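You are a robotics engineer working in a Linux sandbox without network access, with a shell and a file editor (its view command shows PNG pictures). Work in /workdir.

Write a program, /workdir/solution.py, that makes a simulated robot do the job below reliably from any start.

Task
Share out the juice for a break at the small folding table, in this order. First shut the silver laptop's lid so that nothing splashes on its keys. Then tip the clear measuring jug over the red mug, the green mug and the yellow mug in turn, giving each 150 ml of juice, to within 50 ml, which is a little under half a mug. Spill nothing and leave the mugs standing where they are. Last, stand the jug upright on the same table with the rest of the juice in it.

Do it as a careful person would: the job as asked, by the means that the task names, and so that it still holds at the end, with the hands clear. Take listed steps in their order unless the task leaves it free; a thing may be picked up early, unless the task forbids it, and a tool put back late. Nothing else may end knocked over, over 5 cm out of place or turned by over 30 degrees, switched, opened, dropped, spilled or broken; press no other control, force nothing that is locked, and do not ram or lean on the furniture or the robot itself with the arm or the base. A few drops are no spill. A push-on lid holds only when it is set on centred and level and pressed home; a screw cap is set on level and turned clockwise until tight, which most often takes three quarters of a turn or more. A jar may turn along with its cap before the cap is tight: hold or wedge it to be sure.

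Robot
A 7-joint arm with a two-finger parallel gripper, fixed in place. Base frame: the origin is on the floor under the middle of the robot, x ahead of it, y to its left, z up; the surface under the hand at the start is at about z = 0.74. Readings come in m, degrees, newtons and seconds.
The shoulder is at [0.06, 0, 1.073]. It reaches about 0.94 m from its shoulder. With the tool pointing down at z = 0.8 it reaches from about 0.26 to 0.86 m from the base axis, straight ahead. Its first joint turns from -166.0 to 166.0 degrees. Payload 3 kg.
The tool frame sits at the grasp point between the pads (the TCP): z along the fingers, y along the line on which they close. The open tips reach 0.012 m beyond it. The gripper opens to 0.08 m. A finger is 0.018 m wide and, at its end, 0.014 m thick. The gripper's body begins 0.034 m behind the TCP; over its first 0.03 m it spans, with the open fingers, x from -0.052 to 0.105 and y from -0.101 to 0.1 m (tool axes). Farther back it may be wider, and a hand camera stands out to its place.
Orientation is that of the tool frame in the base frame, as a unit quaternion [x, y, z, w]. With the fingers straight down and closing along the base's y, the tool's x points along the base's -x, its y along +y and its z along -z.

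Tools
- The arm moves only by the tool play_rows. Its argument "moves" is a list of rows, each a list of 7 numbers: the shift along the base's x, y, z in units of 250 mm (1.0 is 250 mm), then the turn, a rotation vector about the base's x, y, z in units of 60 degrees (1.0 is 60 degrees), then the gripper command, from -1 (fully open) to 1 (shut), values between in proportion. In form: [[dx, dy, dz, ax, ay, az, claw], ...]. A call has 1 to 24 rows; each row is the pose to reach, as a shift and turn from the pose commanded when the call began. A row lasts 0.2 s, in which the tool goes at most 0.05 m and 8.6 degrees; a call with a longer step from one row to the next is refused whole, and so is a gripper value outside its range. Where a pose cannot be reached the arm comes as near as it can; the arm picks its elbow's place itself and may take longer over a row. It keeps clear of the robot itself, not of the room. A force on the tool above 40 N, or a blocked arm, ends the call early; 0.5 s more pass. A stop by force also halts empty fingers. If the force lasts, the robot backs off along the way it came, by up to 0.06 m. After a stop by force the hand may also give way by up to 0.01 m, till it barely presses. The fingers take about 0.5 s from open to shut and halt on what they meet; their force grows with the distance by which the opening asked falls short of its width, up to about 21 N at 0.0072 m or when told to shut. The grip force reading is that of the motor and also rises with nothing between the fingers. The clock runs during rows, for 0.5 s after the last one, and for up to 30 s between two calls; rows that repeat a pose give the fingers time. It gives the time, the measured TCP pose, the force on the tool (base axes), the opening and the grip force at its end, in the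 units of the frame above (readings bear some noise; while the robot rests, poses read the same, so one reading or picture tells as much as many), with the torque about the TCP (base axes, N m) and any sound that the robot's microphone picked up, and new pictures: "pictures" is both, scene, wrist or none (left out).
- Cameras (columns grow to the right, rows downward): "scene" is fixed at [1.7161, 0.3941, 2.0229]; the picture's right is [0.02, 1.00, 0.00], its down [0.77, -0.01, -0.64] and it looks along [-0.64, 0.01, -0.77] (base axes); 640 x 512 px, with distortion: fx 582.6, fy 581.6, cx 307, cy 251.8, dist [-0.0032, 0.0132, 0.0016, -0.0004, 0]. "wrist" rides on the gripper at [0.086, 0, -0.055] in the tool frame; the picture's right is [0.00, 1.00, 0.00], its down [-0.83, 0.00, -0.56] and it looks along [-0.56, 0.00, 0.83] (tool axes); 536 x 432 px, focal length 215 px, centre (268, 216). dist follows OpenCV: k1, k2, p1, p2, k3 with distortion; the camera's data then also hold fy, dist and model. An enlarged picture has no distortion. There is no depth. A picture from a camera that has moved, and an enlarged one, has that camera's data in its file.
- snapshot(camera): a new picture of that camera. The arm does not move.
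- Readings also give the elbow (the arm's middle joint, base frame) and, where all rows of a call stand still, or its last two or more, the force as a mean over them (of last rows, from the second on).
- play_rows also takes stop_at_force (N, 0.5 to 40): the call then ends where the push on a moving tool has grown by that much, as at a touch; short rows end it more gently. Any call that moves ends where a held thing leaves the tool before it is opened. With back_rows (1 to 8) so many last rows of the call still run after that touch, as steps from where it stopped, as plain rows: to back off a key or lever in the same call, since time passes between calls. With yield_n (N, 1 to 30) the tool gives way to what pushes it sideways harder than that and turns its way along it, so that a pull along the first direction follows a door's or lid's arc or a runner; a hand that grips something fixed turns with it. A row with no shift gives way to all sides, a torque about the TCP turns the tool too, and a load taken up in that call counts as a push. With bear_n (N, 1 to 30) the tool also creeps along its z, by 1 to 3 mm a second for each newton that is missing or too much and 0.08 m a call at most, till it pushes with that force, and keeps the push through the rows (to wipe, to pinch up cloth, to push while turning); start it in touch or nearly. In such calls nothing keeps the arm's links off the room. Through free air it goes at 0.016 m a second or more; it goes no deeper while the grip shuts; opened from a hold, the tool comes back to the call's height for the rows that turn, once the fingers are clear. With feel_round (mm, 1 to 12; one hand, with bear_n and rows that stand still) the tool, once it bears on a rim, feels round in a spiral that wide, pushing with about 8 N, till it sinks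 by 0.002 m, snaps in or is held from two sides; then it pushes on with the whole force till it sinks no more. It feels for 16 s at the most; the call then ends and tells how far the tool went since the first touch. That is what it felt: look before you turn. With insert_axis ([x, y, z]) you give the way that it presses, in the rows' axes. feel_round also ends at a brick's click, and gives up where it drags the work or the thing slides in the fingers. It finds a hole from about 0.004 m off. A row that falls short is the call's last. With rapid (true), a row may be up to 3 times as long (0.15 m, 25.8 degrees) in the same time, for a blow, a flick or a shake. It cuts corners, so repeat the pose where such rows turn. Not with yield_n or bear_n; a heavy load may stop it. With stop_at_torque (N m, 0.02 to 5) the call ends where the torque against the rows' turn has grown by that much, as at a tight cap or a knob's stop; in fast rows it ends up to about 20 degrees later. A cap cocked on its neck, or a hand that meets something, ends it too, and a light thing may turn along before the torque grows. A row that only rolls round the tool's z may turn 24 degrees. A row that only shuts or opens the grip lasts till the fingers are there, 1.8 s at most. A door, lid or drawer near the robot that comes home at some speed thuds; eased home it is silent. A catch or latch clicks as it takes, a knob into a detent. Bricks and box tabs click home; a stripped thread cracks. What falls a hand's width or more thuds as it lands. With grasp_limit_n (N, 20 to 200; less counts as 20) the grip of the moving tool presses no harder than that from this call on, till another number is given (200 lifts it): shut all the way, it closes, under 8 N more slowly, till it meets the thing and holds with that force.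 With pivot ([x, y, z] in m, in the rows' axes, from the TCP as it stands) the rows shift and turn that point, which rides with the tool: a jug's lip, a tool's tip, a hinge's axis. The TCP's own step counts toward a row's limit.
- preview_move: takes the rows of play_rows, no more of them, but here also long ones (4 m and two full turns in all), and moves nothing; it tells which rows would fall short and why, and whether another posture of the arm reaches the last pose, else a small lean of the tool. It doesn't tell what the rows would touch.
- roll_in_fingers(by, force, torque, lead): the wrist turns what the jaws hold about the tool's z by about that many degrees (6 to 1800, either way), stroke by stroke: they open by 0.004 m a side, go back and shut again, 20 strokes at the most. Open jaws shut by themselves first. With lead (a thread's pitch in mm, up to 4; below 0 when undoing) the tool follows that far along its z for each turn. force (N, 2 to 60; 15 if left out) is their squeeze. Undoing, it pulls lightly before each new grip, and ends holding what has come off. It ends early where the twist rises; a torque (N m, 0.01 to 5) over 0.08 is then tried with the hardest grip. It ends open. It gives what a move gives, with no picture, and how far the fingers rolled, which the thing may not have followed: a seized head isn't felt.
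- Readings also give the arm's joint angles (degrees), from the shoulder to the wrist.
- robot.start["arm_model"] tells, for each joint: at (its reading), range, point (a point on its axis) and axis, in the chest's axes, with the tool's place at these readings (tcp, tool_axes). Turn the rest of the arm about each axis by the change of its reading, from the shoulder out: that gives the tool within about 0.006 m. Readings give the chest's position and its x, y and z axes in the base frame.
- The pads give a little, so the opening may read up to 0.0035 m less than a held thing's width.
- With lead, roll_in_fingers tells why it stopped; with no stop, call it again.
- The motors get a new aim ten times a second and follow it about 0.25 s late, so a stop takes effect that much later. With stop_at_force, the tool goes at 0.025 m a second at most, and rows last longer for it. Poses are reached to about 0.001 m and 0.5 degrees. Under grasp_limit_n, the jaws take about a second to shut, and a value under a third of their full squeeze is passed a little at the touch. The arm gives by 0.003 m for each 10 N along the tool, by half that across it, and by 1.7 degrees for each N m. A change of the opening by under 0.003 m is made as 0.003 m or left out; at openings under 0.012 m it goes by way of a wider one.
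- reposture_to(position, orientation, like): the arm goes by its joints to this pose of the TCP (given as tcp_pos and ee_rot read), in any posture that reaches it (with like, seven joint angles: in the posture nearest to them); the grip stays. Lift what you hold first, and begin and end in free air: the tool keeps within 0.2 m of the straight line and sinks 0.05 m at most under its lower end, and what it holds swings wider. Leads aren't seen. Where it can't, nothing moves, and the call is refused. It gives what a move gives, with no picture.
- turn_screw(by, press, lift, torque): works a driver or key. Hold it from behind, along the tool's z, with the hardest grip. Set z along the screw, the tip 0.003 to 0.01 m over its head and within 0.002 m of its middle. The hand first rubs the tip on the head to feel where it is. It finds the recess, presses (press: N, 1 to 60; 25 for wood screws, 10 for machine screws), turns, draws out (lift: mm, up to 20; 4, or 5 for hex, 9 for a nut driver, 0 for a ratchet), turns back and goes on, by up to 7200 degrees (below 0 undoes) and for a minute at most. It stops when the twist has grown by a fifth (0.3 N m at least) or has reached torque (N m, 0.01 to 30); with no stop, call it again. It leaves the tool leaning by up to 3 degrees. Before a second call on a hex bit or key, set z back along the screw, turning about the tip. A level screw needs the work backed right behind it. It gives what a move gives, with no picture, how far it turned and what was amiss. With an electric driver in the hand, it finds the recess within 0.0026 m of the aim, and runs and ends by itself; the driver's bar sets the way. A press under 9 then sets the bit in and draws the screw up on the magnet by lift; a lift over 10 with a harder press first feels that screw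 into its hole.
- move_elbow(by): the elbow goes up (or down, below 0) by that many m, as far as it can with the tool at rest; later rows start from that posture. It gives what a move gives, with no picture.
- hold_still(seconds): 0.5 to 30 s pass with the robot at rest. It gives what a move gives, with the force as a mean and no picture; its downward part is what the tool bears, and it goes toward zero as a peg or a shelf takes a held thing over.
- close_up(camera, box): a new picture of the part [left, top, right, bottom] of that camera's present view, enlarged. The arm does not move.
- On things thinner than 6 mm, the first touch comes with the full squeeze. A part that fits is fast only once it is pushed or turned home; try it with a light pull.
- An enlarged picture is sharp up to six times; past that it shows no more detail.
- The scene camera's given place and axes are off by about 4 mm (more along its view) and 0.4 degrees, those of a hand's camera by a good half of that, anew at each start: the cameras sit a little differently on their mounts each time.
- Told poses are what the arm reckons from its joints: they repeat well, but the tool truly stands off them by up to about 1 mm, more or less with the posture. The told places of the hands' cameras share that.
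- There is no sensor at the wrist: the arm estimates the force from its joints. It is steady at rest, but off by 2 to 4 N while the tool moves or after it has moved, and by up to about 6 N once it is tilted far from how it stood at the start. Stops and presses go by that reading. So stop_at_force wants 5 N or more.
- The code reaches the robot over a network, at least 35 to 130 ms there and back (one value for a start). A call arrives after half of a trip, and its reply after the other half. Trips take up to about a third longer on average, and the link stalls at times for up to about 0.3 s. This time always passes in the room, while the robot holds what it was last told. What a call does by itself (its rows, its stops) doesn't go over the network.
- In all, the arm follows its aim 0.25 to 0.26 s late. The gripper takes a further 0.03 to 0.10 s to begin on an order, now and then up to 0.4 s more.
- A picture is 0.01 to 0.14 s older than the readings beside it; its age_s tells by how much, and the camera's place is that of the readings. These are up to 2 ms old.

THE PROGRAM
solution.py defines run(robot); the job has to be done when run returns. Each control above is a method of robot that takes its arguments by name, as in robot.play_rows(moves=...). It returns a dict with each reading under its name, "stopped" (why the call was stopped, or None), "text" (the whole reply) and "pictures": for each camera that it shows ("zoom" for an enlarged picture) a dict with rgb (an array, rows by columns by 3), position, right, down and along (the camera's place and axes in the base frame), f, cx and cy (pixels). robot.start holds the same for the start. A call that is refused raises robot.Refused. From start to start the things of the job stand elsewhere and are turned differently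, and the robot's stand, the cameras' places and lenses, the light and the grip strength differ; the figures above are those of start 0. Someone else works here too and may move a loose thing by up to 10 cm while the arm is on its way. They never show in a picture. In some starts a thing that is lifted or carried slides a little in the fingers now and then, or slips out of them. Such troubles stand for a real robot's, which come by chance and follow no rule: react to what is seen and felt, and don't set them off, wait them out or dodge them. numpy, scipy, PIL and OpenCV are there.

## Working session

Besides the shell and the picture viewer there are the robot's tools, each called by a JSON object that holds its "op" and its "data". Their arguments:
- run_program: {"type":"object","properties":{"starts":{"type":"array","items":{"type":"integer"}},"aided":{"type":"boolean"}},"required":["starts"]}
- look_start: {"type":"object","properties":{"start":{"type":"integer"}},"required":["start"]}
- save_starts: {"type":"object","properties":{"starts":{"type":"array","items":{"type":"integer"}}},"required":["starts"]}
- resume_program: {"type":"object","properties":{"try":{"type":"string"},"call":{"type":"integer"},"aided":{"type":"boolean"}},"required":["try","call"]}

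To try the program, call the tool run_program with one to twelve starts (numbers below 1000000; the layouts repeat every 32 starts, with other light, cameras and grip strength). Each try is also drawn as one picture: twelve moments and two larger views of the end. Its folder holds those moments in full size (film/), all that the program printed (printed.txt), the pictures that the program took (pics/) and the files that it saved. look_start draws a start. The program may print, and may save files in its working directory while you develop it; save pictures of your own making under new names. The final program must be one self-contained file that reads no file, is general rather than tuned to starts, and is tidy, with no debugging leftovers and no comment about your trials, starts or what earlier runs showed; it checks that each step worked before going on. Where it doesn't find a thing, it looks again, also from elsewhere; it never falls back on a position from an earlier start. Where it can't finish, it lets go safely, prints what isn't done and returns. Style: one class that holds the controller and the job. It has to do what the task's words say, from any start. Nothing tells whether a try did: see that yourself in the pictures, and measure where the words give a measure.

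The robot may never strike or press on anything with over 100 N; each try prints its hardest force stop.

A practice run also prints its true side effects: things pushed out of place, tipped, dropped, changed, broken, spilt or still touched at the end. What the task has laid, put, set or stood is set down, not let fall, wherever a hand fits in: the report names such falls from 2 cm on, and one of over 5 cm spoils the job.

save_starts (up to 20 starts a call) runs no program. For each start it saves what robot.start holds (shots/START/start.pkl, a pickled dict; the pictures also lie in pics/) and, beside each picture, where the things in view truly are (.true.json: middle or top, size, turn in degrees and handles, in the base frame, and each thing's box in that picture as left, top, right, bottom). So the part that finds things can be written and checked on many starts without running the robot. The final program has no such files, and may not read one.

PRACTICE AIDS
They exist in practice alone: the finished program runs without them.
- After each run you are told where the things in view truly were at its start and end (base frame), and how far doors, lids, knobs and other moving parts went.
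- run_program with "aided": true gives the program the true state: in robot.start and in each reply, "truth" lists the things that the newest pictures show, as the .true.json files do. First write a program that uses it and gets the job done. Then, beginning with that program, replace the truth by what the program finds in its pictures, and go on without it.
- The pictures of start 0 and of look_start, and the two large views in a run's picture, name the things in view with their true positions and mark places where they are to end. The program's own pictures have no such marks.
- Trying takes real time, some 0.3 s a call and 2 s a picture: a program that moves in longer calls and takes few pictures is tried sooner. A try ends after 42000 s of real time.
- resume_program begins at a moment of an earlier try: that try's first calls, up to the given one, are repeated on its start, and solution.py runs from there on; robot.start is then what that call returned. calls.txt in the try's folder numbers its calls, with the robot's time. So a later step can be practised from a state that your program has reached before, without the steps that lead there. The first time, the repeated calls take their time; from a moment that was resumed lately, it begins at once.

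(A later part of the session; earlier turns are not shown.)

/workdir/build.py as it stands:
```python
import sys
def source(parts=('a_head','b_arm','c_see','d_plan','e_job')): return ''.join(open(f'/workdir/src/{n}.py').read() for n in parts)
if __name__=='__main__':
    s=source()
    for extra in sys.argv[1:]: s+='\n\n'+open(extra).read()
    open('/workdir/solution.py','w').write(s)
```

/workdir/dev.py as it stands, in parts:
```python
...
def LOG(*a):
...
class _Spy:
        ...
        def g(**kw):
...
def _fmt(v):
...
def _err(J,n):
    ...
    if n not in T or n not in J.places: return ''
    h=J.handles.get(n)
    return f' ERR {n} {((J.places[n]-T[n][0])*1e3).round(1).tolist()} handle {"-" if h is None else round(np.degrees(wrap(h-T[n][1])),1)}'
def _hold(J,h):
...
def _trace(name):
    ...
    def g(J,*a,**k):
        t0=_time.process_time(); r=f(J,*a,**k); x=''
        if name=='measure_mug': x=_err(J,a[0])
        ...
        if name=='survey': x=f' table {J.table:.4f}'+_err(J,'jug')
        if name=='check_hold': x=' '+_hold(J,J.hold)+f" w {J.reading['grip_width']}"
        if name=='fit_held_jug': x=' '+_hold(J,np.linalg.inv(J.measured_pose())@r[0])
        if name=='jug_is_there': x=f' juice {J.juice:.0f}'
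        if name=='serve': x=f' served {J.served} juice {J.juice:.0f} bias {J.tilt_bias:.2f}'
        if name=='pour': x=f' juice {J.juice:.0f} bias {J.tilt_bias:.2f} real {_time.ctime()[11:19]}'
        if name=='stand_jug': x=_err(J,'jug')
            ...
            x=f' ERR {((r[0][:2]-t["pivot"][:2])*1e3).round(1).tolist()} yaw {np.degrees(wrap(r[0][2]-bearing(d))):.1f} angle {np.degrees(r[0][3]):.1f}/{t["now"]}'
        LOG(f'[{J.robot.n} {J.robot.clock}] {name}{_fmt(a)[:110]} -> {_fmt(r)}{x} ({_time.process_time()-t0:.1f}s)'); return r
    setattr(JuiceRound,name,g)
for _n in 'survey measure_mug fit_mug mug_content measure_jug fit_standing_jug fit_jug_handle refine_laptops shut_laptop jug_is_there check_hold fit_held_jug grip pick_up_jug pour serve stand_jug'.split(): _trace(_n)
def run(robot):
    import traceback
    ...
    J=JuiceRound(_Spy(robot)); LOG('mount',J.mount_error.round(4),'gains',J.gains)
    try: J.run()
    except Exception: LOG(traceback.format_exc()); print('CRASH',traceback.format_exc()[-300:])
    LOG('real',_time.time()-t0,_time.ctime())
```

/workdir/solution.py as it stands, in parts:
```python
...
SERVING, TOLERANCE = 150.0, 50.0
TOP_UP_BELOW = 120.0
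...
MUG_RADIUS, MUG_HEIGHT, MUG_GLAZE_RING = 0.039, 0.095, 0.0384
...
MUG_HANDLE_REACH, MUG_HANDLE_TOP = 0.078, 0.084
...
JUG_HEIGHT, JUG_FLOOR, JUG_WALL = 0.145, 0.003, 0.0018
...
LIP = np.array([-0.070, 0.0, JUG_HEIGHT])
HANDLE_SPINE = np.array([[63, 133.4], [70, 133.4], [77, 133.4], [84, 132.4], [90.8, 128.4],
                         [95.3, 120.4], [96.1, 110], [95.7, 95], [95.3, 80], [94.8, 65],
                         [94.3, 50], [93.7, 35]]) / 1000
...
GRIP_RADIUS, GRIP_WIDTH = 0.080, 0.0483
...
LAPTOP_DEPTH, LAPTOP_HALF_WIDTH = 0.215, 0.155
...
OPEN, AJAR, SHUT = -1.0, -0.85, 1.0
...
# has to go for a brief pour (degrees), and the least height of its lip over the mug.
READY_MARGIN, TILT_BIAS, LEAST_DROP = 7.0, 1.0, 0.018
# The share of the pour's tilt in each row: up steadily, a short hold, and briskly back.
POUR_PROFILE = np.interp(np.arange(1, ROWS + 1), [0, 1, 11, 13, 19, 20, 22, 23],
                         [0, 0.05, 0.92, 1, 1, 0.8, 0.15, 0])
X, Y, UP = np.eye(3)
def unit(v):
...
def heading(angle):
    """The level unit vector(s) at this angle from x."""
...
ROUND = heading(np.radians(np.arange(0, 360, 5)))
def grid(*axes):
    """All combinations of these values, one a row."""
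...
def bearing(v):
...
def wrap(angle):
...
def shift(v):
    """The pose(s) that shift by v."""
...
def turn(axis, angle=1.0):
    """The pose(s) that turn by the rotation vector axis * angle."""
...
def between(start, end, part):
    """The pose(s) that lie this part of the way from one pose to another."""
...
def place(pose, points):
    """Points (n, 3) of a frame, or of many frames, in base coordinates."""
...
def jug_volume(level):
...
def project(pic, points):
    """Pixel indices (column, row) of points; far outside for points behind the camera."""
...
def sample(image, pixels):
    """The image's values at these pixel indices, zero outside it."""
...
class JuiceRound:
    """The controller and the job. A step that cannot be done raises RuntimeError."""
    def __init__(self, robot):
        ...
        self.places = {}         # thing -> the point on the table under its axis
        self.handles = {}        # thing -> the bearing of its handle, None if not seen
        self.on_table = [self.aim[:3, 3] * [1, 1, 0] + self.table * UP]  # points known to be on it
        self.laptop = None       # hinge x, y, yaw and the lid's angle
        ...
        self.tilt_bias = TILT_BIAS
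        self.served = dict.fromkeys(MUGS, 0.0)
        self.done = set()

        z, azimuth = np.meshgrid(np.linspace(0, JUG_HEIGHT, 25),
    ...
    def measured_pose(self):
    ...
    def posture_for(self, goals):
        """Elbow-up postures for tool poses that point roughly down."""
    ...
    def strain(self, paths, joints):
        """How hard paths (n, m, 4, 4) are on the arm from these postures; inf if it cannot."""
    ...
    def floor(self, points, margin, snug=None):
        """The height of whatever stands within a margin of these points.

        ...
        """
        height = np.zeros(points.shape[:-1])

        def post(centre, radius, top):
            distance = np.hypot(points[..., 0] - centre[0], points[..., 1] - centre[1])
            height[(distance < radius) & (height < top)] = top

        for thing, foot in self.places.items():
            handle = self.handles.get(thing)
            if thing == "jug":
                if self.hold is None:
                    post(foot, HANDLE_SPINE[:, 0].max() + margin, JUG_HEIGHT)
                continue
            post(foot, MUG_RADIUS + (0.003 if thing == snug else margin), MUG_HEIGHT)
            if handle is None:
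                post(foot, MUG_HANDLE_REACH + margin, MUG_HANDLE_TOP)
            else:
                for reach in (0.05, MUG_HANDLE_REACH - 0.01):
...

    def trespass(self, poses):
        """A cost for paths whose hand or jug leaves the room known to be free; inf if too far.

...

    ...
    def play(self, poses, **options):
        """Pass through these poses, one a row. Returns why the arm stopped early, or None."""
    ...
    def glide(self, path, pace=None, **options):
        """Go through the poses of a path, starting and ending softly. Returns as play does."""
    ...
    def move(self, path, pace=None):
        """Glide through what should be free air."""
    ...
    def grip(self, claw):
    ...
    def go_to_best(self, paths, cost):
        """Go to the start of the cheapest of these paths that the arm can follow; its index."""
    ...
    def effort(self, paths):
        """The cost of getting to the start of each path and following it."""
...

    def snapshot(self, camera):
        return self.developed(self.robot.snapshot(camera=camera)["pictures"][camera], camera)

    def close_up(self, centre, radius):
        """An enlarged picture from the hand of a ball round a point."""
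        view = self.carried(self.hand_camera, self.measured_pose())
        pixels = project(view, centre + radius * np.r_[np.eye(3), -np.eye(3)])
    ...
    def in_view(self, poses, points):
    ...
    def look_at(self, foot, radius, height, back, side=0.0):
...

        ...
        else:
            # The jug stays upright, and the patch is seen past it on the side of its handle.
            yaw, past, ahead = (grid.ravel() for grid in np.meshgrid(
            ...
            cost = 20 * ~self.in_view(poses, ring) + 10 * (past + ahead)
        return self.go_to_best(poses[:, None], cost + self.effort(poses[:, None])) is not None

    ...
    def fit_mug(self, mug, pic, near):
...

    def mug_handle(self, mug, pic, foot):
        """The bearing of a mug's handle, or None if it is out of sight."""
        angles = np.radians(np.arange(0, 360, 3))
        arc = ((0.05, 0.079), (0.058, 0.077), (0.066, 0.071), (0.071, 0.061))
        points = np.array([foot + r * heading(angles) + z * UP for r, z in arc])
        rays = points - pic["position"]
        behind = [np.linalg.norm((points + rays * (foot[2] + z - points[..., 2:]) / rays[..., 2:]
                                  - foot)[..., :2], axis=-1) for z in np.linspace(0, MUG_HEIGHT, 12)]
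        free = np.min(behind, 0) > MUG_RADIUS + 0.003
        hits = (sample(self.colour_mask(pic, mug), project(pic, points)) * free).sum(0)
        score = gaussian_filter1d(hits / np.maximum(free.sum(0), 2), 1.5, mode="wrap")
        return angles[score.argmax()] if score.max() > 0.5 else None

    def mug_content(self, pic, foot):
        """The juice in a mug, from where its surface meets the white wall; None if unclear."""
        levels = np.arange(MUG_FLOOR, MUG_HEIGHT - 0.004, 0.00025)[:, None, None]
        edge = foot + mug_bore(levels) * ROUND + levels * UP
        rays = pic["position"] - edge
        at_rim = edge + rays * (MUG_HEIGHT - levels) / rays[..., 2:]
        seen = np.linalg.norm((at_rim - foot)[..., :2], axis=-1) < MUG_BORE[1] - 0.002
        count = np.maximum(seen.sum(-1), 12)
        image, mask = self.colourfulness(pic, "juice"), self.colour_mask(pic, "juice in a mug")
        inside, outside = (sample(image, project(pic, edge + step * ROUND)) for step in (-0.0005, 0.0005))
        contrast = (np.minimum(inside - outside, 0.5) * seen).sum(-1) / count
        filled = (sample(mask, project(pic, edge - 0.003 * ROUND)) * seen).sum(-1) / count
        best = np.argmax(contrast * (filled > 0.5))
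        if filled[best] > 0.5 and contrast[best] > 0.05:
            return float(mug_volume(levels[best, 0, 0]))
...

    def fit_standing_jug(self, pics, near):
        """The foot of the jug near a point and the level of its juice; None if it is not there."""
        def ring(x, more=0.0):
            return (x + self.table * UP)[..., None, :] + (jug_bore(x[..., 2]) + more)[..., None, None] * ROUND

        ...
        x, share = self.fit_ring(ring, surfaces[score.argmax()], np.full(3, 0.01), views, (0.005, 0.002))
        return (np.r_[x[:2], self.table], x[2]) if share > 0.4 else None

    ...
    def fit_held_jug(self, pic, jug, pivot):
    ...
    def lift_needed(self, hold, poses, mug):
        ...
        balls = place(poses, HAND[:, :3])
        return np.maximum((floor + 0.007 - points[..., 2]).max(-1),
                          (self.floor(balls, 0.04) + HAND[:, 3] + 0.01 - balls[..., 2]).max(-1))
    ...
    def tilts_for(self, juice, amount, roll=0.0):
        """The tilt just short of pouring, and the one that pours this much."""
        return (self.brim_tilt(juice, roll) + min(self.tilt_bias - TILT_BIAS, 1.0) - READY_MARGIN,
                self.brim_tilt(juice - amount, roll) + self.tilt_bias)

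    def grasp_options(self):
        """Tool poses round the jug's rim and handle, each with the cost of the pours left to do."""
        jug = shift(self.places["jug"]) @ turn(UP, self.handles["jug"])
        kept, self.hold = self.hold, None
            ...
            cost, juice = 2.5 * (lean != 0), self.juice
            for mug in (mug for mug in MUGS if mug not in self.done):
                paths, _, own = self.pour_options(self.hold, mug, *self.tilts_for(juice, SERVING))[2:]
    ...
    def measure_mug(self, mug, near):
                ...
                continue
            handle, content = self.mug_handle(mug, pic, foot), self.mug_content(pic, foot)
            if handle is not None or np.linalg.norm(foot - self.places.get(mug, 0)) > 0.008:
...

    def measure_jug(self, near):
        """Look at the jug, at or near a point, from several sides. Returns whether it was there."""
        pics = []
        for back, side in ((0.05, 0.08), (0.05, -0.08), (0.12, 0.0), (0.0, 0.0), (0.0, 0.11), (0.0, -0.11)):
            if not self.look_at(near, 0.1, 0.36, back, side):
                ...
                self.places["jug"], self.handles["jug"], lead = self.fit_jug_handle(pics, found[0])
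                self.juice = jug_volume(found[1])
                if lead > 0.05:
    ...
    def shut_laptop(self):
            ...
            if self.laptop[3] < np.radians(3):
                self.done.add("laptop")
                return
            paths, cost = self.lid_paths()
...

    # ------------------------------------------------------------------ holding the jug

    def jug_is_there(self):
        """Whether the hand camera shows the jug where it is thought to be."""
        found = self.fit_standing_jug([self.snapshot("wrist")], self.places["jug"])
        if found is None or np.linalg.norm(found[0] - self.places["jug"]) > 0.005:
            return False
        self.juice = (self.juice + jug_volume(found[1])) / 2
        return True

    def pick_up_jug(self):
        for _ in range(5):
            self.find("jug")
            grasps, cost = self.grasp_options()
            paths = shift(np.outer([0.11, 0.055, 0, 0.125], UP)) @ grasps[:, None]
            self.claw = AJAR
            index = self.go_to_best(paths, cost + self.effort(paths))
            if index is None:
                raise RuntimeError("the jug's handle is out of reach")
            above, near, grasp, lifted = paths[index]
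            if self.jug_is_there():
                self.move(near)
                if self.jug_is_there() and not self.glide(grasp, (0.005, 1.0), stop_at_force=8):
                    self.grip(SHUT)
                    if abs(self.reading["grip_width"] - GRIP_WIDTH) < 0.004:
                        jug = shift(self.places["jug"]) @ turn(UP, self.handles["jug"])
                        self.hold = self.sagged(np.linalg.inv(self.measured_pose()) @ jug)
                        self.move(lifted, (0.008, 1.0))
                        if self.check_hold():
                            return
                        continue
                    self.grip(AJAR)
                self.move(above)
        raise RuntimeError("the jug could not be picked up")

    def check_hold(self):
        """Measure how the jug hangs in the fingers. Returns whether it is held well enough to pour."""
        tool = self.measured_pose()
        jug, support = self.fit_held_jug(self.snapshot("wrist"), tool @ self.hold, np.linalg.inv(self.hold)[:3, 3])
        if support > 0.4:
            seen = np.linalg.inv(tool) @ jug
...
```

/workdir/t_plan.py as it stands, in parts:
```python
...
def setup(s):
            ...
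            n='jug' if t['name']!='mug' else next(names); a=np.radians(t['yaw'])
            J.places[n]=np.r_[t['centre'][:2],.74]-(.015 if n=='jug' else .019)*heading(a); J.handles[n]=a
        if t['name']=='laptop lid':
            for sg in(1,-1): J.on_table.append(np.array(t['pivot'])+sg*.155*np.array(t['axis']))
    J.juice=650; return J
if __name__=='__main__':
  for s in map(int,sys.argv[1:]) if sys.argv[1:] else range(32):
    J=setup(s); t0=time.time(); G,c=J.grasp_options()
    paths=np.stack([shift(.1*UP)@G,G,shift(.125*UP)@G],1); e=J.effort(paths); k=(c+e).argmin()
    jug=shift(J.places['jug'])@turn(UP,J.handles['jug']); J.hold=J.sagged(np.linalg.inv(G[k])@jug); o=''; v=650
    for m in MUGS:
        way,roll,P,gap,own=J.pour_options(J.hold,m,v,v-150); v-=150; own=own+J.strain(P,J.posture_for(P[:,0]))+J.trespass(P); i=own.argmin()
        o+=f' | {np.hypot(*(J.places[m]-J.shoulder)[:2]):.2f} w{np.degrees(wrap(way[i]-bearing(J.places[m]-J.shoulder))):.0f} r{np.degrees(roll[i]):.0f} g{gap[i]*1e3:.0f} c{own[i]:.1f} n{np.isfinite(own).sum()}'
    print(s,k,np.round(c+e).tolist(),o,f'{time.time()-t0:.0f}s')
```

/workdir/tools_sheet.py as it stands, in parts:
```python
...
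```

View /workdir/runs/011_start0/film.png

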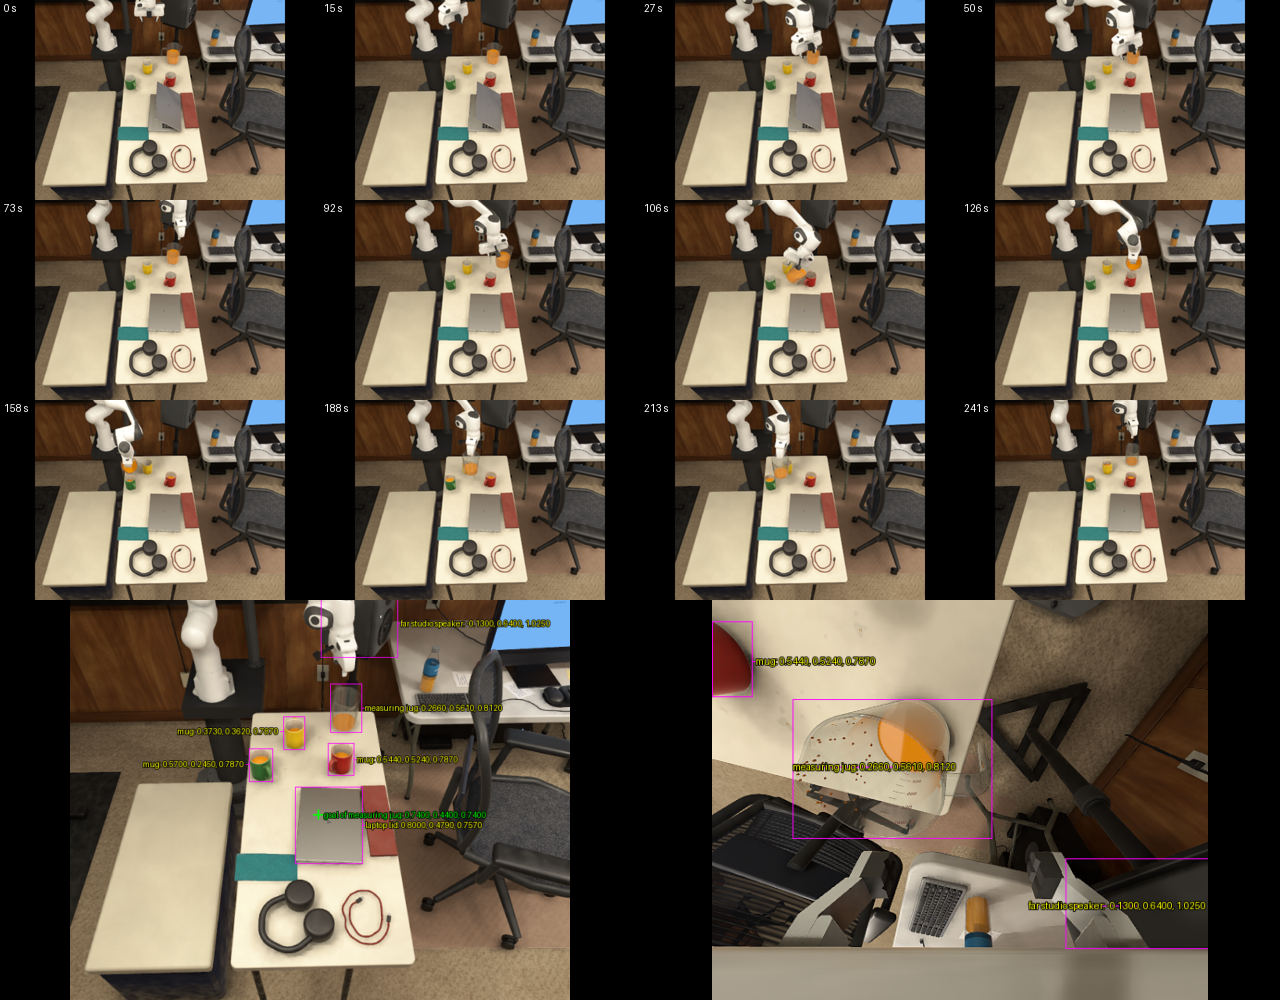

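```bash
cd /workdir && grep -E "measure_mug" runs/011_start1/log.txt | cut -c1-120 | head -8; ls runs/011_start1/film; cat > t11.py <<'E'
from t4 import *
J=setup(1); ims=[]
p=pic(J,'011_start1',7); ims+=[bgr(p),(np.dstack([J.colour_mask(p,'red')]*3)*255).astype('u1')]
for s in (0,1):
  J=setup(s)
  for f in sorted(glob.glob(f'runs/011_start{s}/film/*'))[6:9:2]:
    p=J.developed({**J.robot.start['pictures']['scene'],'rgb':cv2.imread(f)[:,:,::-1].copy()},'scene')
    im=bgr(p)//2
    for m,c in zip(MUGS,((0,0,255),(0,255,0),(0,255,255))): im[J.colour_mask(p,m)>0]=c
    ims.append(im)
sheet(ims,3,'v/a.png')
E
python t11.py
```

```text
[7 18.7] measure_mug(red, [0.6119, 0.56, 0.74]) -> True ERR red [-0.8, -1.3, 0.0] handle 97.0 (0.2s)
[10 21.3] measure_mug(green, [0.5159, 0.32, 0.74]) -> True ERR green [-0.4, 1.3, 0.0] handle -1.0 (0.2s)
[13 23.9] measure_mug(yellow, [0.3079, 0.368, 0.74]) -> True ERR yellow [0.4, -0.2, 0.0] handle 1.0 (0.2s)
[50 94.8] measure_mug(red, [0.6115, 0.5649, 0.7406]) -> True ERR red [-1.8, -2.8, 0.6] handle 1.0 (0.2s)
[62 125.5] measure_mug(red, [0.6104, 0.5635, 0.7406]) -> True ERR red [-2.0, -3.0, 0.6] handle 1.0 (0.2s)
[74 156.3] measure_mug(red, [0.6093, 0.5643, 0.7406]) -> True ERR red [-1.5, -2.4, 0.6] handle 1.0 (0.2s)
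[77 160.6] measure_mug(green, [0.5176, 0.3171, 0.7406]) -> True ERR green [-1.4, 0.8, 0.6] handle -1.0 (0.2s)
[87 180.2] measure_mug(green, [0.5166, 0.3166, 0.7406]) -> True ERR green [-1.6, 0.9, 0.6] handle -1.0 (0.2s)
00_0s.png
01_15s.png
02_38s.png
03_53s.png
04_76s.png
05_95s.png
06_115s.png
07_136s.png
08_164s.png
09_184s.png
10_218s.png
11_256s.png
```

View /workdir/v/a.png

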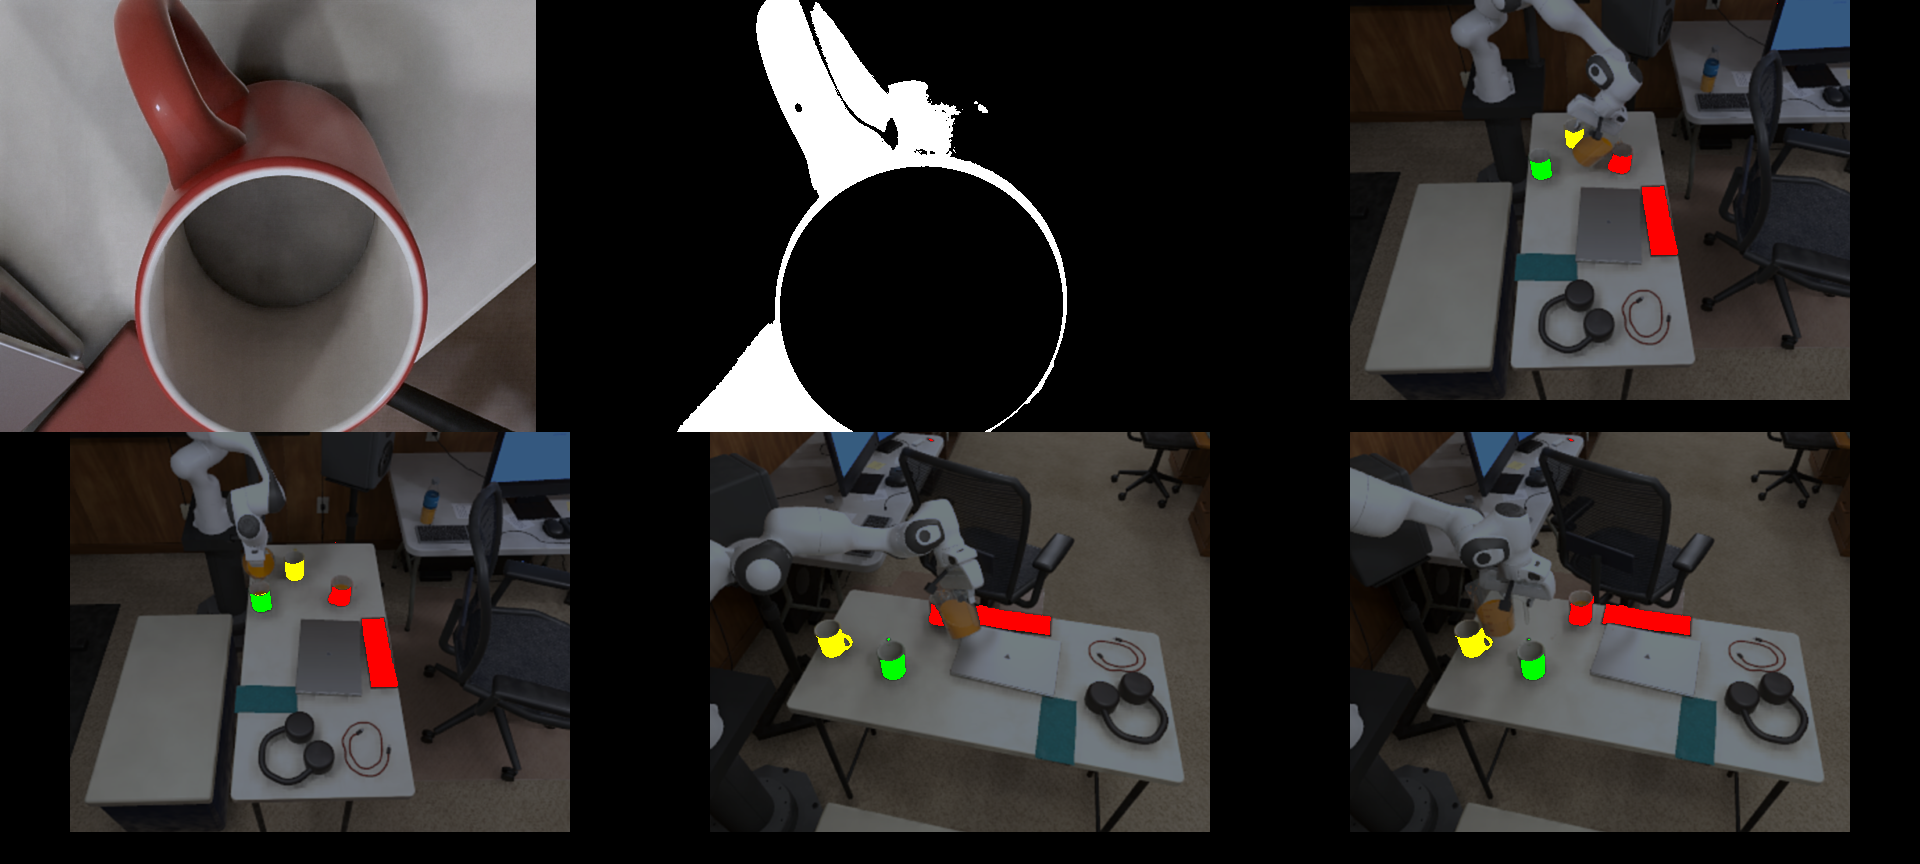

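```bash
cd /workdir && cp -r src src_011 && python - <<'E'
import re
def sub(f,a,b,n=1):
    s=open(f).read(); assert s.count(a)>=1,(f,a); open(f,'w').write(s.replace(a,b) if n==0 else s.replace(a,b,n))
A,B,C,D,Ej=[f'src/{n}.py' for n in('a_head','b_arm','c_see','d_plan','e_job')]
sub(A,'READY_MARGIN, TILT_BIAS, LEAST_DROP = 7.0, 1.0, 0.018','READY_MARGIN, TILT_BIAS, LEAST_DROP = 6.0, 5.0, 0.02')
sub(A,'''        self.handles = {}        # thing -> the bearing of its handle, None if not seen
''','''        self.handle_gaps = {}    # mug -> the angles from each of ROUND to where its handle may be
        self.jug_handle = 0.0    # its bearing
        self.room_pictures = [self.developed(robot.start["pictures"]["scene"], "scene")]
''')
sub(A,'''        self.served = dict.fromkeys(MUGS, 0.0)
''','''        self.last_pour = None    # its aim, tilt and roll, until it has been measured
        self.seen_in = dict.fromkeys(MUGS)
        self.served = dict.fromkeys(MUGS, 0.0)
''')
s=open(B).read(); i=s.index('        height = np.zeros(points.shape[:-1])'); j=s.index('    def trespass')
s=s[:i]+'''        height = np.zeros(points.shape[:-1])
        for thing, foot in self.places.items():
            offsets = (points - foot)[..., :2]
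            distance = np.linalg.norm(offsets, axis=-1)
            if thing == "jug":
                own = JUG_HEIGHT * (distance < HANDLE_SPINE[:, 0].max() + margin) * (self.hold is None)
            else:
                gaps = self.handle_gaps.get(thing, np.zeros(len(ROUND)))
                gap = gaps[np.rint(bearing(offsets) / (2 * np.pi) * len(ROUND)).astype(int) % len(ROUND)]
                handle = (distance < MUG_HANDLE_REACH + margin) & (distance * gap < 0.007 + margin)
                body = distance < MUG_RADIUS + (0.004 if thing == snug else margin)
                own = np.maximum(MUG_HEIGHT * body, MUG_HANDLE_TOP * handle)
            height = np.maximum(height, own)
        return self.table + height

'''+s[j:]
open(B,'w').write(s)

sub(C,'''    def snapshot(self, camera):
        return self.developed(self.robot.snapshot(camera=camera)["pictures"][camera], camera)
''','''    def snapshot(self, camera):
        pic = self.developed(self.robot.snapshot(camera=camera)["pictures"][camera], camera)
        if camera == "scene":
            self.room_pictures.append(pic)
        return pic
''')
s=open(C).read(); i=s.index("            # The jug stays upright, and the patch"); j=s.index("        return self.go_to_best(poses[:, None], cost + self.effort(poses[:, None])) is not None")
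s=s[:i]+'''            # The jug stays upright, and the patch is seen aslant, past the jug's handle.
            yaw, azimuth, distance = grid(np.radians(np.arange(0, 360, 15)), np.radians([25, 50]),
                                          (0.16, 0.11)).T
            eye = place(np.linalg.inv(self.hold), self.hand_camera["position"][None])[0]
            patch = eye * [1, 1, 0] + (distance + side)[:, None] * heading(-np.sign(eye[1]) * azimuth)
            rise = max(self.carry_height() - self.table, height - eye[2] - 0.05)
            poses = shift(foot + rise * UP) @ turn(UP, yaw) @ shift(-patch) @ np.linalg.inv(self.hold)
            cost = 20 * ~self.in_view(poses, ring) - 60 * distance
'''+s[j:]
i=s.index("    def mug_handle"); j=s.index("    def mug_content")
s=s[:i]+'''    def mug_handle(self, mug, pic, foot):
        """The angles from each of ROUND to where a mug's handle may be; zeros if it is not seen."""
        arc = ((0.05, 0.079), (0.058, 0.077), (0.066, 0.071), (0.071, 0.061))
        points = np.array([foot + r * ROUND + z * UP for r, z in arc])
        rays = points - pic["position"]
        behind = [np.linalg.norm((points + rays * (foot[2] + z - points[..., 2:]) / rays[..., 2:]
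                                  - foot)[..., :2], axis=-1) for z in np.linspace(0, MUG_HEIGHT, 12)]
        free = np.min(behind, 0) > MUG_RADIUS + 0.003
        hits = (sample(self.colour_mask(pic, mug), project(pic, points)) * free).sum(0)
        score = hits / np.maximum(free.sum(0), 2)
        possible = (score >= 0.75 * score.max()) | (score.max() < 0.7)
        return np.abs(wrap(bearing(ROUND)[:, None] - bearing(ROUND[possible]))).min(1)

    def moved_mugs(self):
        """The mugs whose colour the room's camera now shows where it has not shown it before."""
        earlier, pic = list(self.room_pictures), self.snapshot("scene")
        moved = set()
        for mug in MUGS:
            fresh = self.colour_mask(pic, mug) > np.max([self.colour_mask(old, mug) for old in earlier], 0)
            rows, columns = np.nonzero(cv2.erode(fresh.astype("u1"), np.ones((4, 4))))
            middle = self.places[mug] + MUG_HEIGHT / 2 * UP
            reach = 0.16 * pic["f"] / np.linalg.norm(middle - pic["position"])
            if (np.linalg.norm(np.c_[columns, rows] - project(pic, middle), axis=-1) < reach).any():
                moved.add(mug)
        return moved

'''+s[j:]
s=s.replace('''    def fit_standing_jug(self, pics, near):
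        """The foot of the jug near a point and the level of its juice; None if it is not there."""
        def ring(x, more=0.0):
            return (x + self.table * UP)[..., None, :]''','''    def fit_juice(self, pics, near):
        """The foot of the upright jug beside a point and the juice in it; None if it is not there."""
        def ring(x, more=0.0):
            return (x + near[2] * UP)[..., None, :]''').replace('return (np.r_[x[:2], self.table], x[2]) if share','return (np.r_[x[:2], near[2]], jug_volume(x[2])) if share')
open(C,'w').write(s)

sub(D,'floor + 0.007 - points','floor + 0.011 - points')
sub(D,'''        return (self.brim_tilt(juice, roll) + min(self.tilt_bias - TILT_BIAS, 1.0) - READY_MARGIN,
''','''        return (self.brim_tilt(juice, roll) - READY_MARGIN,
''')
sub(D,'self.handles["jug"]','self.jug_handle',0)

s=open(Ej).read().replace('self.handles["jug"]','self.jug_handle').replace('fit_standing_jug','fit_juice')
s=s.replace('self.juice = jug_volume(found[1])','self.juice = found[1]')
i=s.index("            handle, content = self.mug_handle"); j=s.index("    def measure_jug")
s=s[:i]+'''            gaps = self.mug_handle(mug, pic, foot)
            if gaps.any() or np.linalg.norm(foot - self.places.get(mug, 0)) > 0.008:
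                self.handle_gaps[mug] = gaps
            self.places[mug] = np.r_[foot[:2], self.table]
            self.on_table.append(foot)
            self.seen_in[mug] = self.mug_content(pic, foot)
            return True
        return False

'''+s[j:]
s=s.replace('''        pics = []
        for back, side in ((0.05, 0.08)''','''        pics, near = [], np.r_[near[:2], self.table]
        for back, side in ((0.05, 0.08)''')
i=s.index("    # ------------------------------------------------------------------ holding the jug")
s=s[:i]+'''    # ------------------------------------------------------------------ holding the jug

    def jug_is_there(self):
        """Whether the hand camera shows the jug standing where it is thought to be."""
        found = self.fit_juice([self.snapshot("wrist")], self.places["jug"])
        return found is not None and np.linalg.norm(found[0] - self.places["jug"]) < 0.006

    def pick_up_jug(self):
        for _ in range(5):
            self.find("jug")
            grasps, cost = self.grasp_options()
            paths = shift(np.outer([0.11, 0.055, 0, 0.125], UP)) @ grasps[:, None]
            self.claw = AJAR
            index = self.go_to_best(paths, cost + self.effort(paths))
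            if index is None:
                raise RuntimeError("the jug's handle is out of reach")
            above, near, grasp, lifted = paths[index]
            if not self.jug_is_there():
                continue
            self.move(near)
            if self.jug_is_there() and not self.glide(grasp, (0.005, 1.0), stop_at_force=8):
                self.grip(SHUT)
                if abs(self.reading["grip_width"] - GRIP_WIDTH) < 0.004:
                    jug = shift(self.places["jug"]) @ turn(UP, self.jug_handle)
                    self.hold = self.sagged(np.linalg.inv(self.measured_pose()) @ jug)
                    self.move(lifted, (0.008, 1.0))
                    self.measure_hold()
                    return
                self.grip(AJAR)
            self.move(above)
        raise RuntimeError("the jug could not be picked up")

    def seen_hold(self, pic):
        """How the jug hangs in the fingers, None if unclear, and how far that is from the last hold."""
        tool = self.measured_pose()
        jug, support = self.fit_held_jug(pic, tool @ self.hold, np.linalg.inv(self.hold)[:3, 3])
        if support < 0.4:
            return None, np.inf
        hold = np.linalg.inv(tool) @ jug
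        return hold, np.linalg.norm(place(hold, self.jug_skin) - place(self.hold, self.jug_skin), axis=-1).max()

    def measure_hold(self):
        """Measure how the upright jug hangs. Returns the juice seen in it, None if unclear."""
        pic = self.snapshot("wrist")
        hold, slid = self.seen_hold(pic)
        if hold is not None:
            self.hold = hold if slid > 0.005 else between(self.hold, hold, 0.4)
        _, aside, height = np.linalg.inv(self.hold)[:3, 3]
        if (hold is None or abs(aside) > 0.008 or height > JUG_HEIGHT - 0.017
                or abs(self.reading["grip_width"] - GRIP_WIDTH) > 0.004):
            raise RuntimeError("the jug has slid in the fingers")
        found = self.fit_juice([pic], (self.measured_pose() @ self.hold)[:3, 3])
        return found and found[1]

    def stand_jug(self):
        """Set the jug down near where it stood, towards the mugs rather than the table's edge."""
        home = self.places["jug"]
        inward = unit((self.middle() - home) * [1, 1, 0])
        handle, step = grid(np.radians(np.arange(0, 360, 15)), (0.03, 0.015, 0.0, 0.06, 0.1, 0.15)).T
        feet = home + step[:, None] * inward
        jugs = shift(feet) @ turn(UP, handle)
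        heights = np.outer([self.carry_height() - self.table, 0.025, -0.008], UP)
        paths = shift(heights) @ (jugs @ np.linalg.inv(self.hold))[:, None]
        skin = place(jugs, self.jug_skin)
        free = ((self.floor(skin, 0.015) == self.table) & ~self.over_laptop(skin, 0.015)).all(-1)
        index = self.go_to_best(paths, np.where(free, self.effort(paths) + 40 * np.abs(step - 0.03), np.inf))
        if index is None:
            raise RuntimeError("no place for the jug is in reach")
        above, near, down = paths[index]
        self.move(near, (0.012, 1.0))
        for force in (6, 10):
            self.glide(down, (0.003, 1.0), stop_at_force=force)
            if (self.measured_pose() @ self.hold)[2, 3] < self.table + 0.004:
                break
        self.grip(AJAR)
        self.places["jug"], self.jug_handle, self.hold = feet[index], handle[index], None
        self.move(above, (0.012, 1.0))

    def put_jug_back(self):
        if self.hold is not None:
            for mug in self.moved_mugs():
                self.find(mug)
            self.stand_jug()
        if not self.jug_is_there():
            self.find("jug")

    # ------------------------------------------------------------------ pouring

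    def pour(self, mug, amount):
        """Tip about this much into a mug, unless a mug or the hold has shifted on the way there."""
        ready, peak = self.tilts_for(self.juice, amount)
        way, roll, paths, gaps, cost = self.pour_options(self.hold, mug, ready, peak)
        index = self.go_to_best(paths, cost + self.effort(paths))
        if index is None:
            raise RuntimeError(f"the {mug} mug is out of reach")
        way_in = paths[index, :-3]
        top = self.tilts_for(self.juice, amount, roll[index])[1]
        tilts = ready + (top - ready) * POUR_PROFILE
        gap = np.interp(tilts, np.linspace(ready, peak + 1, 4), gaps[index])
        rows = self.tipped(self.hold, self.places[mug] + (MUG_HEIGHT + gap[:, None]) * UP,
                           way[index], tilts, roll[index])
        if not (self.glide(way_in[1:]) or self.seen_hold(self.snapshot("wrist"))[1] > 0.02
                or self.moved_mugs()):
            self.last_pour = amount, top, roll[index]
            if not self.play(rows):
                self.play(rows[[-1] * 3])
        reached = np.linalg.norm(way_in - self.aim, axis=(1, 2)).argmin()
        self.move(way_in[reached::-1])

    def take_stock(self, mug):
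        """Judge the last pour by its aim, by the rise in the mug and by the fall in the jug."""
        self.find(mug)
        in_jug, in_mug = self.measure_hold(), self.seen_in[mug]
        if self.last_pour:
            aim, tilt, roll = self.last_pour
            seen = [] if in_mug is None else [in_mug - self.served[mug]]
            seen += [] if in_jug is None else [self.juice - in_jug]
            if not seen:
                raise RuntimeError(f"the juice in the {mug} mug cannot be measured")
            given = np.median([aim, seen[0], seen[-1]])
            self.served[mug] += given
            self.juice -= given
        if in_jug is not None and abs(in_jug - self.juice) < 60:
            self.juice = in_jug
        if self.last_pour:
            self.tilt_bias += 0.4 * (tilt - self.brim_tilt(self.juice, roll) - self.tilt_bias)
            self.last_pour = None

    def serve(self, mug):
        if self.hold is None:
            self.pick_up_jug()
        for _ in range(7):
            for other in self.moved_mugs() - {mug}:
                self.find(other)
            self.take_stock(mug)
            if self.served[mug] >= TOP_UP_BELOW:
                return
            self.pour(mug, SERVING - self.served[mug])
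        raise RuntimeError(f"the {mug} mug could not be filled")

    # ------------------------------------------------------------------ the whole job

    def recover(self):
        """Rise clear of the table, and set the jug down if it is still held."""
        self.play(np.array([self.aim] * 2))
        if self.reading["grip_width"] < 0.006:
            self.hold = None
        elif self.hold is None:
            self.grip(OPEN if self.claw == OPEN else AJAR)
        self.move(shift(max(self.table + 0.24 - self.aim[2, 3], 0.01) * UP) @ self.aim)
        if self.hold is not None:
            self.stand_jug()
        self.grip(OPEN)

    def attempt(self, step, *arguments):
        """Try a step of the job a few times. Returns whether it was done."""
        for _ in range(4):
            for action in (lambda: step(*arguments), self.recover):
                try:
                    action()
                    if action != self.recover:
                        return True
                except (RuntimeError, self.robot.Refused) as trouble:
                    print(f"Trouble: {trouble}.")
        return False

    def run(self):
        steps = [("find the things on the table", self.survey), ("shut the laptop", self.shut_laptop),
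                 *[(f"fill the {mug} mug", self.serve, mug) for mug in MUGS],
                 ("stand the jug on the table", self.put_jug_back)]
        while steps and self.attempt(*steps[0][1:]):
            steps.pop(0)
        for mug, amount in self.served.items():
            note = "" if abs(amount - SERVING) <= TOLERANCE else ", which is not what was asked"
            print(f"The {mug} mug holds about {amount:.0f} ml{note}.")
        print("Not done: " + "; ".join(step[0] for step in steps) if steps else "All steps are done.")


def run(robot):
    JuiceRound(robot).run()
'''
s=s.replace('''                self.done.add("laptop")
''','')
open(Ej,'w').write(s)
sub(A,'''        self.done = set()
''','')
sub(D,'for mug in (mug for mug in MUGS if mug not in self.done):','for mug in (mug for mug in MUGS if self.served[mug] < TOP_UP_BELOW):')
sub(B,'''    def trespass(self''','''    def over_laptop(self, points, margin):
        """Whether these points lie over the shut laptop or within a margin of it."""
        x, y, yaw, _ = self.laptop
        local = place(turn(UP, -yaw), points - [x, y, 0]) - LAPTOP_DEPTH / 2 * X
        return (np.abs(local[..., :2]) < np.array([LAPTOP_DEPTH / 2, LAPTOP_HALF_WIDTH]) + margin).all(-1)

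    def trespass(self''')

# dev logger
s=open('dev.py').read()
s=s.replace('''    h=J.handles.get(n)
''','''    g=J.handle_gaps.get(n); h=J.jug_handle if n=='jug' else None
    if g is not None: return f' ERR {n} {((J.places[n]-T[n][0])*1e3).round(1).tolist()} handlegap {np.degrees(g[int(round(np.degrees(T[n][1])/5))%72]):.0f} n{(g<.01).sum()}'
''').replace("name=='check_hold'","name=='measure_hold'").replace("name=='serve'","name=='take_stock'")
s=s.replace("fit_standing_jug","fit_juice").replace(" check_hold "," measure_hold seen_hold moved_mugs take_stock recover put_jug_back ")
s=s.replace("if name=='pour': x=f' juice","if name=='pour': x=f' {J.last_pour} juice")
s=s.replace("    try: J.run()\n","""    try:
        J.run(); _extra(J)
""")
s=s.replace("def run(robot):","""def _extra(J):
    if J.hold is not None or 'truth' not in J.robot.start: return
    J.claw=OPEN
    for m in MUGS:
        LOG('extra',m,J.robot.n); J.look_at(J.places[m],.045,.25,.2,0); p=J.close_up(J.places[m]+.06*UP,.075); f=J.fit_mug(m,p,J.places[m])
        if f is not None: J.mug_content(p,f)
def run(robot):""")
s=s.replace("t0=_time.process_time(); r=f(J,*a,**k); x=''","""t0=_time.process_time(); x=''
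        try: r=f(J,*a,**k)
        except RuntimeError as e: LOG(f'[{J.robot.n} {J.robot.clock}] {name} RAISED {e}'); raise""")
s=s.replace("""        LOG(f'[{J.robot.n} {J.robot.clock}] {name}{_fmt(a)""","""        if name=='seen_hold' and r[0] is not None:
            a0,a1=J.measured_pose()@r[0],J.aim@J.hold
            x=f' tilt seen {np.degrees(np.arccos(a0[2,2])):.2f} planned {np.degrees(np.arccos(min(1,a1[2,2]))):.2f} arm {np.degrees(np.arccos(min(1,(J.measured_pose()@J.hold)[2,2]))):.2f} lip {((place(a0,LIP[None])-place(a1,LIP[None]))[0]*1e3).round(1).tolist()}'
        LOG(f'[{J.robot.n} {J.robot.clock}] {name}{_fmt(a)""")
open('dev.py','w').write(s)
s=open('t_plan.py').read()
s=s[:s.index("if __name__")].replace("; J.handles[n]=a","""
            if n=='jug': J.jug_handle=a
            else: J.handle_gaps[n]=np.abs(wrap(bearing(ROUND)-a))""").replace("            for sg in(1,-1)","            d=np.array(t['handles'][0])-t['pivot']; J.laptop=np.r_[t['pivot'][:2],bearing(d),0]\n            for sg in(1,-1)")
s+='''if __name__=='__main__':
  for s in map(int,sys.argv[1:]) if sys.argv[1:] else range(32):
    J=setup(s); t0=time.time(); G,c=J.grasp_options(); t1=time.time()-t0
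    paths=np.stack([shift(.1*UP)@G,G,shift(.125*UP)@G],1); e=J.effort(paths); k=(c+e).argmin()
    jug=shift(J.places['jug'])@turn(UP,J.jug_handle); J.hold=J.sagged(np.linalg.inv(G[k])@jug); o=''; v=650
    best=[]; J.go_to_best=lambda p,c:(best.append((c.min(),np.isfinite(c).sum())),None)[1]
    for m in MUGS:
        way,roll,P,gap,own=J.pour_options(J.hold,m,*J.tilts_for(v,150)); v-=150; own=own+J.strain(P,J.posture_for(P[:,0]))+J.trespass(P); i=own.argmin()
        J.look_at(J.places[m],.045,.3,.04)
        o+=f' | {np.hypot(*(J.places[m]-J.shoulder)[:2]):.2f} r{np.degrees(roll[i]):.0f} g{gap[i,1:].mean()*1e3:.0f} c{own[i]:.1f} n{np.isfinite(own).sum()} L{best[-1][0]+9.6:.1f}'
    try: J.stand_jug()
    except RuntimeError: pass
    print(s,k,o,f'stand {best[-1][0]:.1f} {best[-1][1]}',f'{t1:.0f}s')
'''
open('t_plan.py','w').write(s)
E
python build.py dev.py && python -m pyflakes solution.py 2>/dev/null | head; (python t_plan.py $(seq 0 15) > /tmp/a.txt 2>&1 &  python t_plan.py $(seq 16 31) > /tmp/b.txt 2>&1; wait; cat /tmp/a.txt /tmp/b.txt)
```

```text
0 3  | 0.71 r0 g30 c1.8 n89 L0.2 | 0.54 r0 g24 c1.0 n66 L0.1 | 0.49 r0 g21 c0.5 n65 L0.1 stand 0.2 125 7s
1 3  | 0.79 r0 g30 c3.1 n17 L0.3 | 0.56 r0 g24 c0.9 n66 L0.1 | 0.44 r0 g21 c0.5 n66 L0.1 stand 0.2 108 13s
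2 3  | 0.59 r0 g30 c1.8 n61 L0.1 | 0.47 r0 g24 c1.0 n66 L0.1 | 0.33 r0 g21 c1.9 n40 L0.1 stand 0.2 129 8s
3 0  | 0.70 r0 g30 c1.8 n88 L0.2 | 0.55 r0 g24 c1.0 n92 L0.2 | 0.53 r0 g21 c0.5 n95 L0.2 stand 0.4 61 12s
4 0  | 0.73 r0 g30 c1.8 n78 L0.2 | 0.67 r0 g24 c1.0 n102 L0.2 | 0.43 r0 g21 c0.5 n96 L0.2 stand 0.3 126 10s
5 3  | 0.67 r0 g30 c1.8 n95 L0.3 | 0.62 r0 g24 c0.9 n83 L0.2 | 0.36 r0 g21 c0.9 n61 L0.3 stand 0.3 122 12s
6 3  | 0.71 r0 g30 c1.8 n93 L0.2 | 0.49 r0 g24 c1.1 n64 L0.1 | 0.43 r0 g21 c0.6 n66 L0.1 stand 0.2 96 12s
7 0  | 0.76 r0 g30 c1.8 n48 L0.3 | 0.55 r0 g24 c0.9 n93 L0.1 | 0.32 r0 g21 c1.7 n58 L0.3 stand 0.3 124 8s
8 3  | 0.72 r0 g30 c1.8 n83 L0.2 | 0.55 r0 g24 c1.0 n51 L0.1 | 0.43 r0 g21 c0.6 n65 L0.1 stand 0.2 78 10s
9 3  | 0.75 r0 g30 c1.8 n67 L0.4 | 0.55 r0 g24 c1.0 n58 L0.1 | 0.39 r0 g21 c0.7 n64 L0.1 stand 0.2 128 8s
10 3  | 0.63 r0 g30 c1.8 n91 L0.2 | 0.59 r0 g24 c1.0 n72 L0.2 | 0.38 r0 g21 c0.7 n63 L0.1 stand 0.2 107 7s
11 3  | 0.68 r0 g30 c1.8 n73 L0.3 | 0.58 r0 g24 c1.0 n64 L0.2 | 0.39 r0 g21 c0.7 n64 L0.1 stand 0.2 128 10s
12 3  | 0.75 r0 g30 c1.8 n54 L0.3 | 0.60 r0 g24 c0.9 n75 L0.2 | 0.31 r0 g21 c2.4 n31 L0.2 stand 0.2 127 8s
13 0  | 0.65 r0 g30 c1.8 n105 L0.2 | 0.52 r0 g24 c1.0 n94 L0.2 | 0.34 r0 g21 c1.2 n76 L0.3 stand 0.3 106 6s
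14 3  | 0.75 r0 g30 c1.8 n62 L0.4 | 0.64 r0 g24 c1.0 n80 L0.2 | 0.48 r0 g21 c0.5 n66 L0.1 stand 0.2 108 9s
15 0  | 0.68 r0 g30 c1.8 n105 L0.1 | 0.57 r0 g24 c0.9 n92 L0.1 | 0.42 r0 g21 c0.6 n96 L0.2 stand 0.3 110 9s
16 0  | 0.69 r0 g30 c1.8 n105 L0.2 | 0.52 r0 g24 c0.9 n94 L0.1 | 0.31 r0 g21 c1.9 n54 L0.4 stand 0.3 106 7s
17 0  | 0.77 r0 g30 c1.9 n38 L0.2 | 0.67 r0 g24 c1.0 n98 L0.2 | 0.50 r0 g21 c0.5 n95 L0.1 stand 0.3 103 13s
18 0  | 0.66 r0 g30 c1.8 n104 L0.2 | 0.53 r0 g24 c1.0 n92 L0.2 | 0.34 r0 g21 c1.3 n76 L0.4 stand 0.3 121 8s
19 3  | 0.47 r0 g30 c1.8 n47 L0.1 | 0.55 r0 g24 c1.0 n67 L0.2 | 0.53 r0 g21 c0.6 n65 L0.2 stand 0.2 120 13s
20 2  | 0.81 r0 g30 c2.0 n15 L0.2 | 0.48 r0 g24 c1.0 n80 L0.0 | 0.41 r0 g21 c0.5 n99 L0.1 stand 0.3 115 9s
21 0  | 0.77 r0 g30 c2.1 n37 L0.2 | 0.63 r0 g24 c1.0 n98 L0.1 | 0.46 r0 g21 c0.5 n96 L0.5 stand 0.2 98 10s
22 0  | 0.69 r0 g30 c1.8 n80 L0.2 | 0.54 r0 g24 c1.0 n76 L0.2 | 0.39 r0 g21 c0.7 n95 L0.4 stand 0.3 67 12s
23 0  | 0.79 r0 g30 c3.2 n20 L0.2 | 0.38 r0 g24 c1.3 n76 L0.2 | 0.48 r0 g21 c0.6 n95 L0.1 stand 0.3 86 7s
24 0  | 0.71 r0 g30 c1.8 n87 L0.2 | 0.51 r0 g24 c0.9 n84 L0.1 | 0.35 r0 g21 c1.0 n87 L0.2 stand 0.3 124 9s
25 3  | 0.68 r0 g30 c1.8 n96 L0.2 | 0.52 r0 g24 c1.0 n65 L0.2 | 0.33 r0 g21 c1.6 n42 L0.2 stand 0.3 104 6s
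26 0  | 0.77 r0 g30 c1.9 n35 L0.2 | 0.64 r0 g24 c1.0 n102 L0.3 | 0.49 r0 g21 c0.5 n96 L0.2 stand 0.2 125 7s
27 0  | 0.72 r0 g30 c1.8 n62 L0.3 | 0.66 r0 g24 c0.9 n89 L0.2 | 0.43 r0 g21 c0.6 n95 L0.2 stand 0.4 114 9s
28 4  | 0.81 r0 g30 c1.9 n18 L0.2 | 0.52 r0 g24 c1.1 n56 L0.2 | 0.37 r0 g21 c1.1 n46 L0.5 stand 0.3 122 9s
29 3  | 0.76 r0 g30 c1.8 n42 L0.3 | 0.71 r0 g24 c1.3 n69 L0.3 | 0.42 r0 g21 c0.6 n66 L0.2 stand 0.3 127 8s
30 3  | 0.67 r0 g30 c1.9 n73 L0.4 | 0.58 r0 g24 c0.9 n64 L0.2 | 0.37 r0 g21 c0.8 n64 L0.1 stand 0.2 101 8s
31 3  | 0.79 r-7 g30 c3.5 n15 L0.2 | 0.50 r0 g24 c0.9 n62 L0.2 | 0.32 r0 g21 c2.0 n35 L0.2 stand 0.3 130 9s
```

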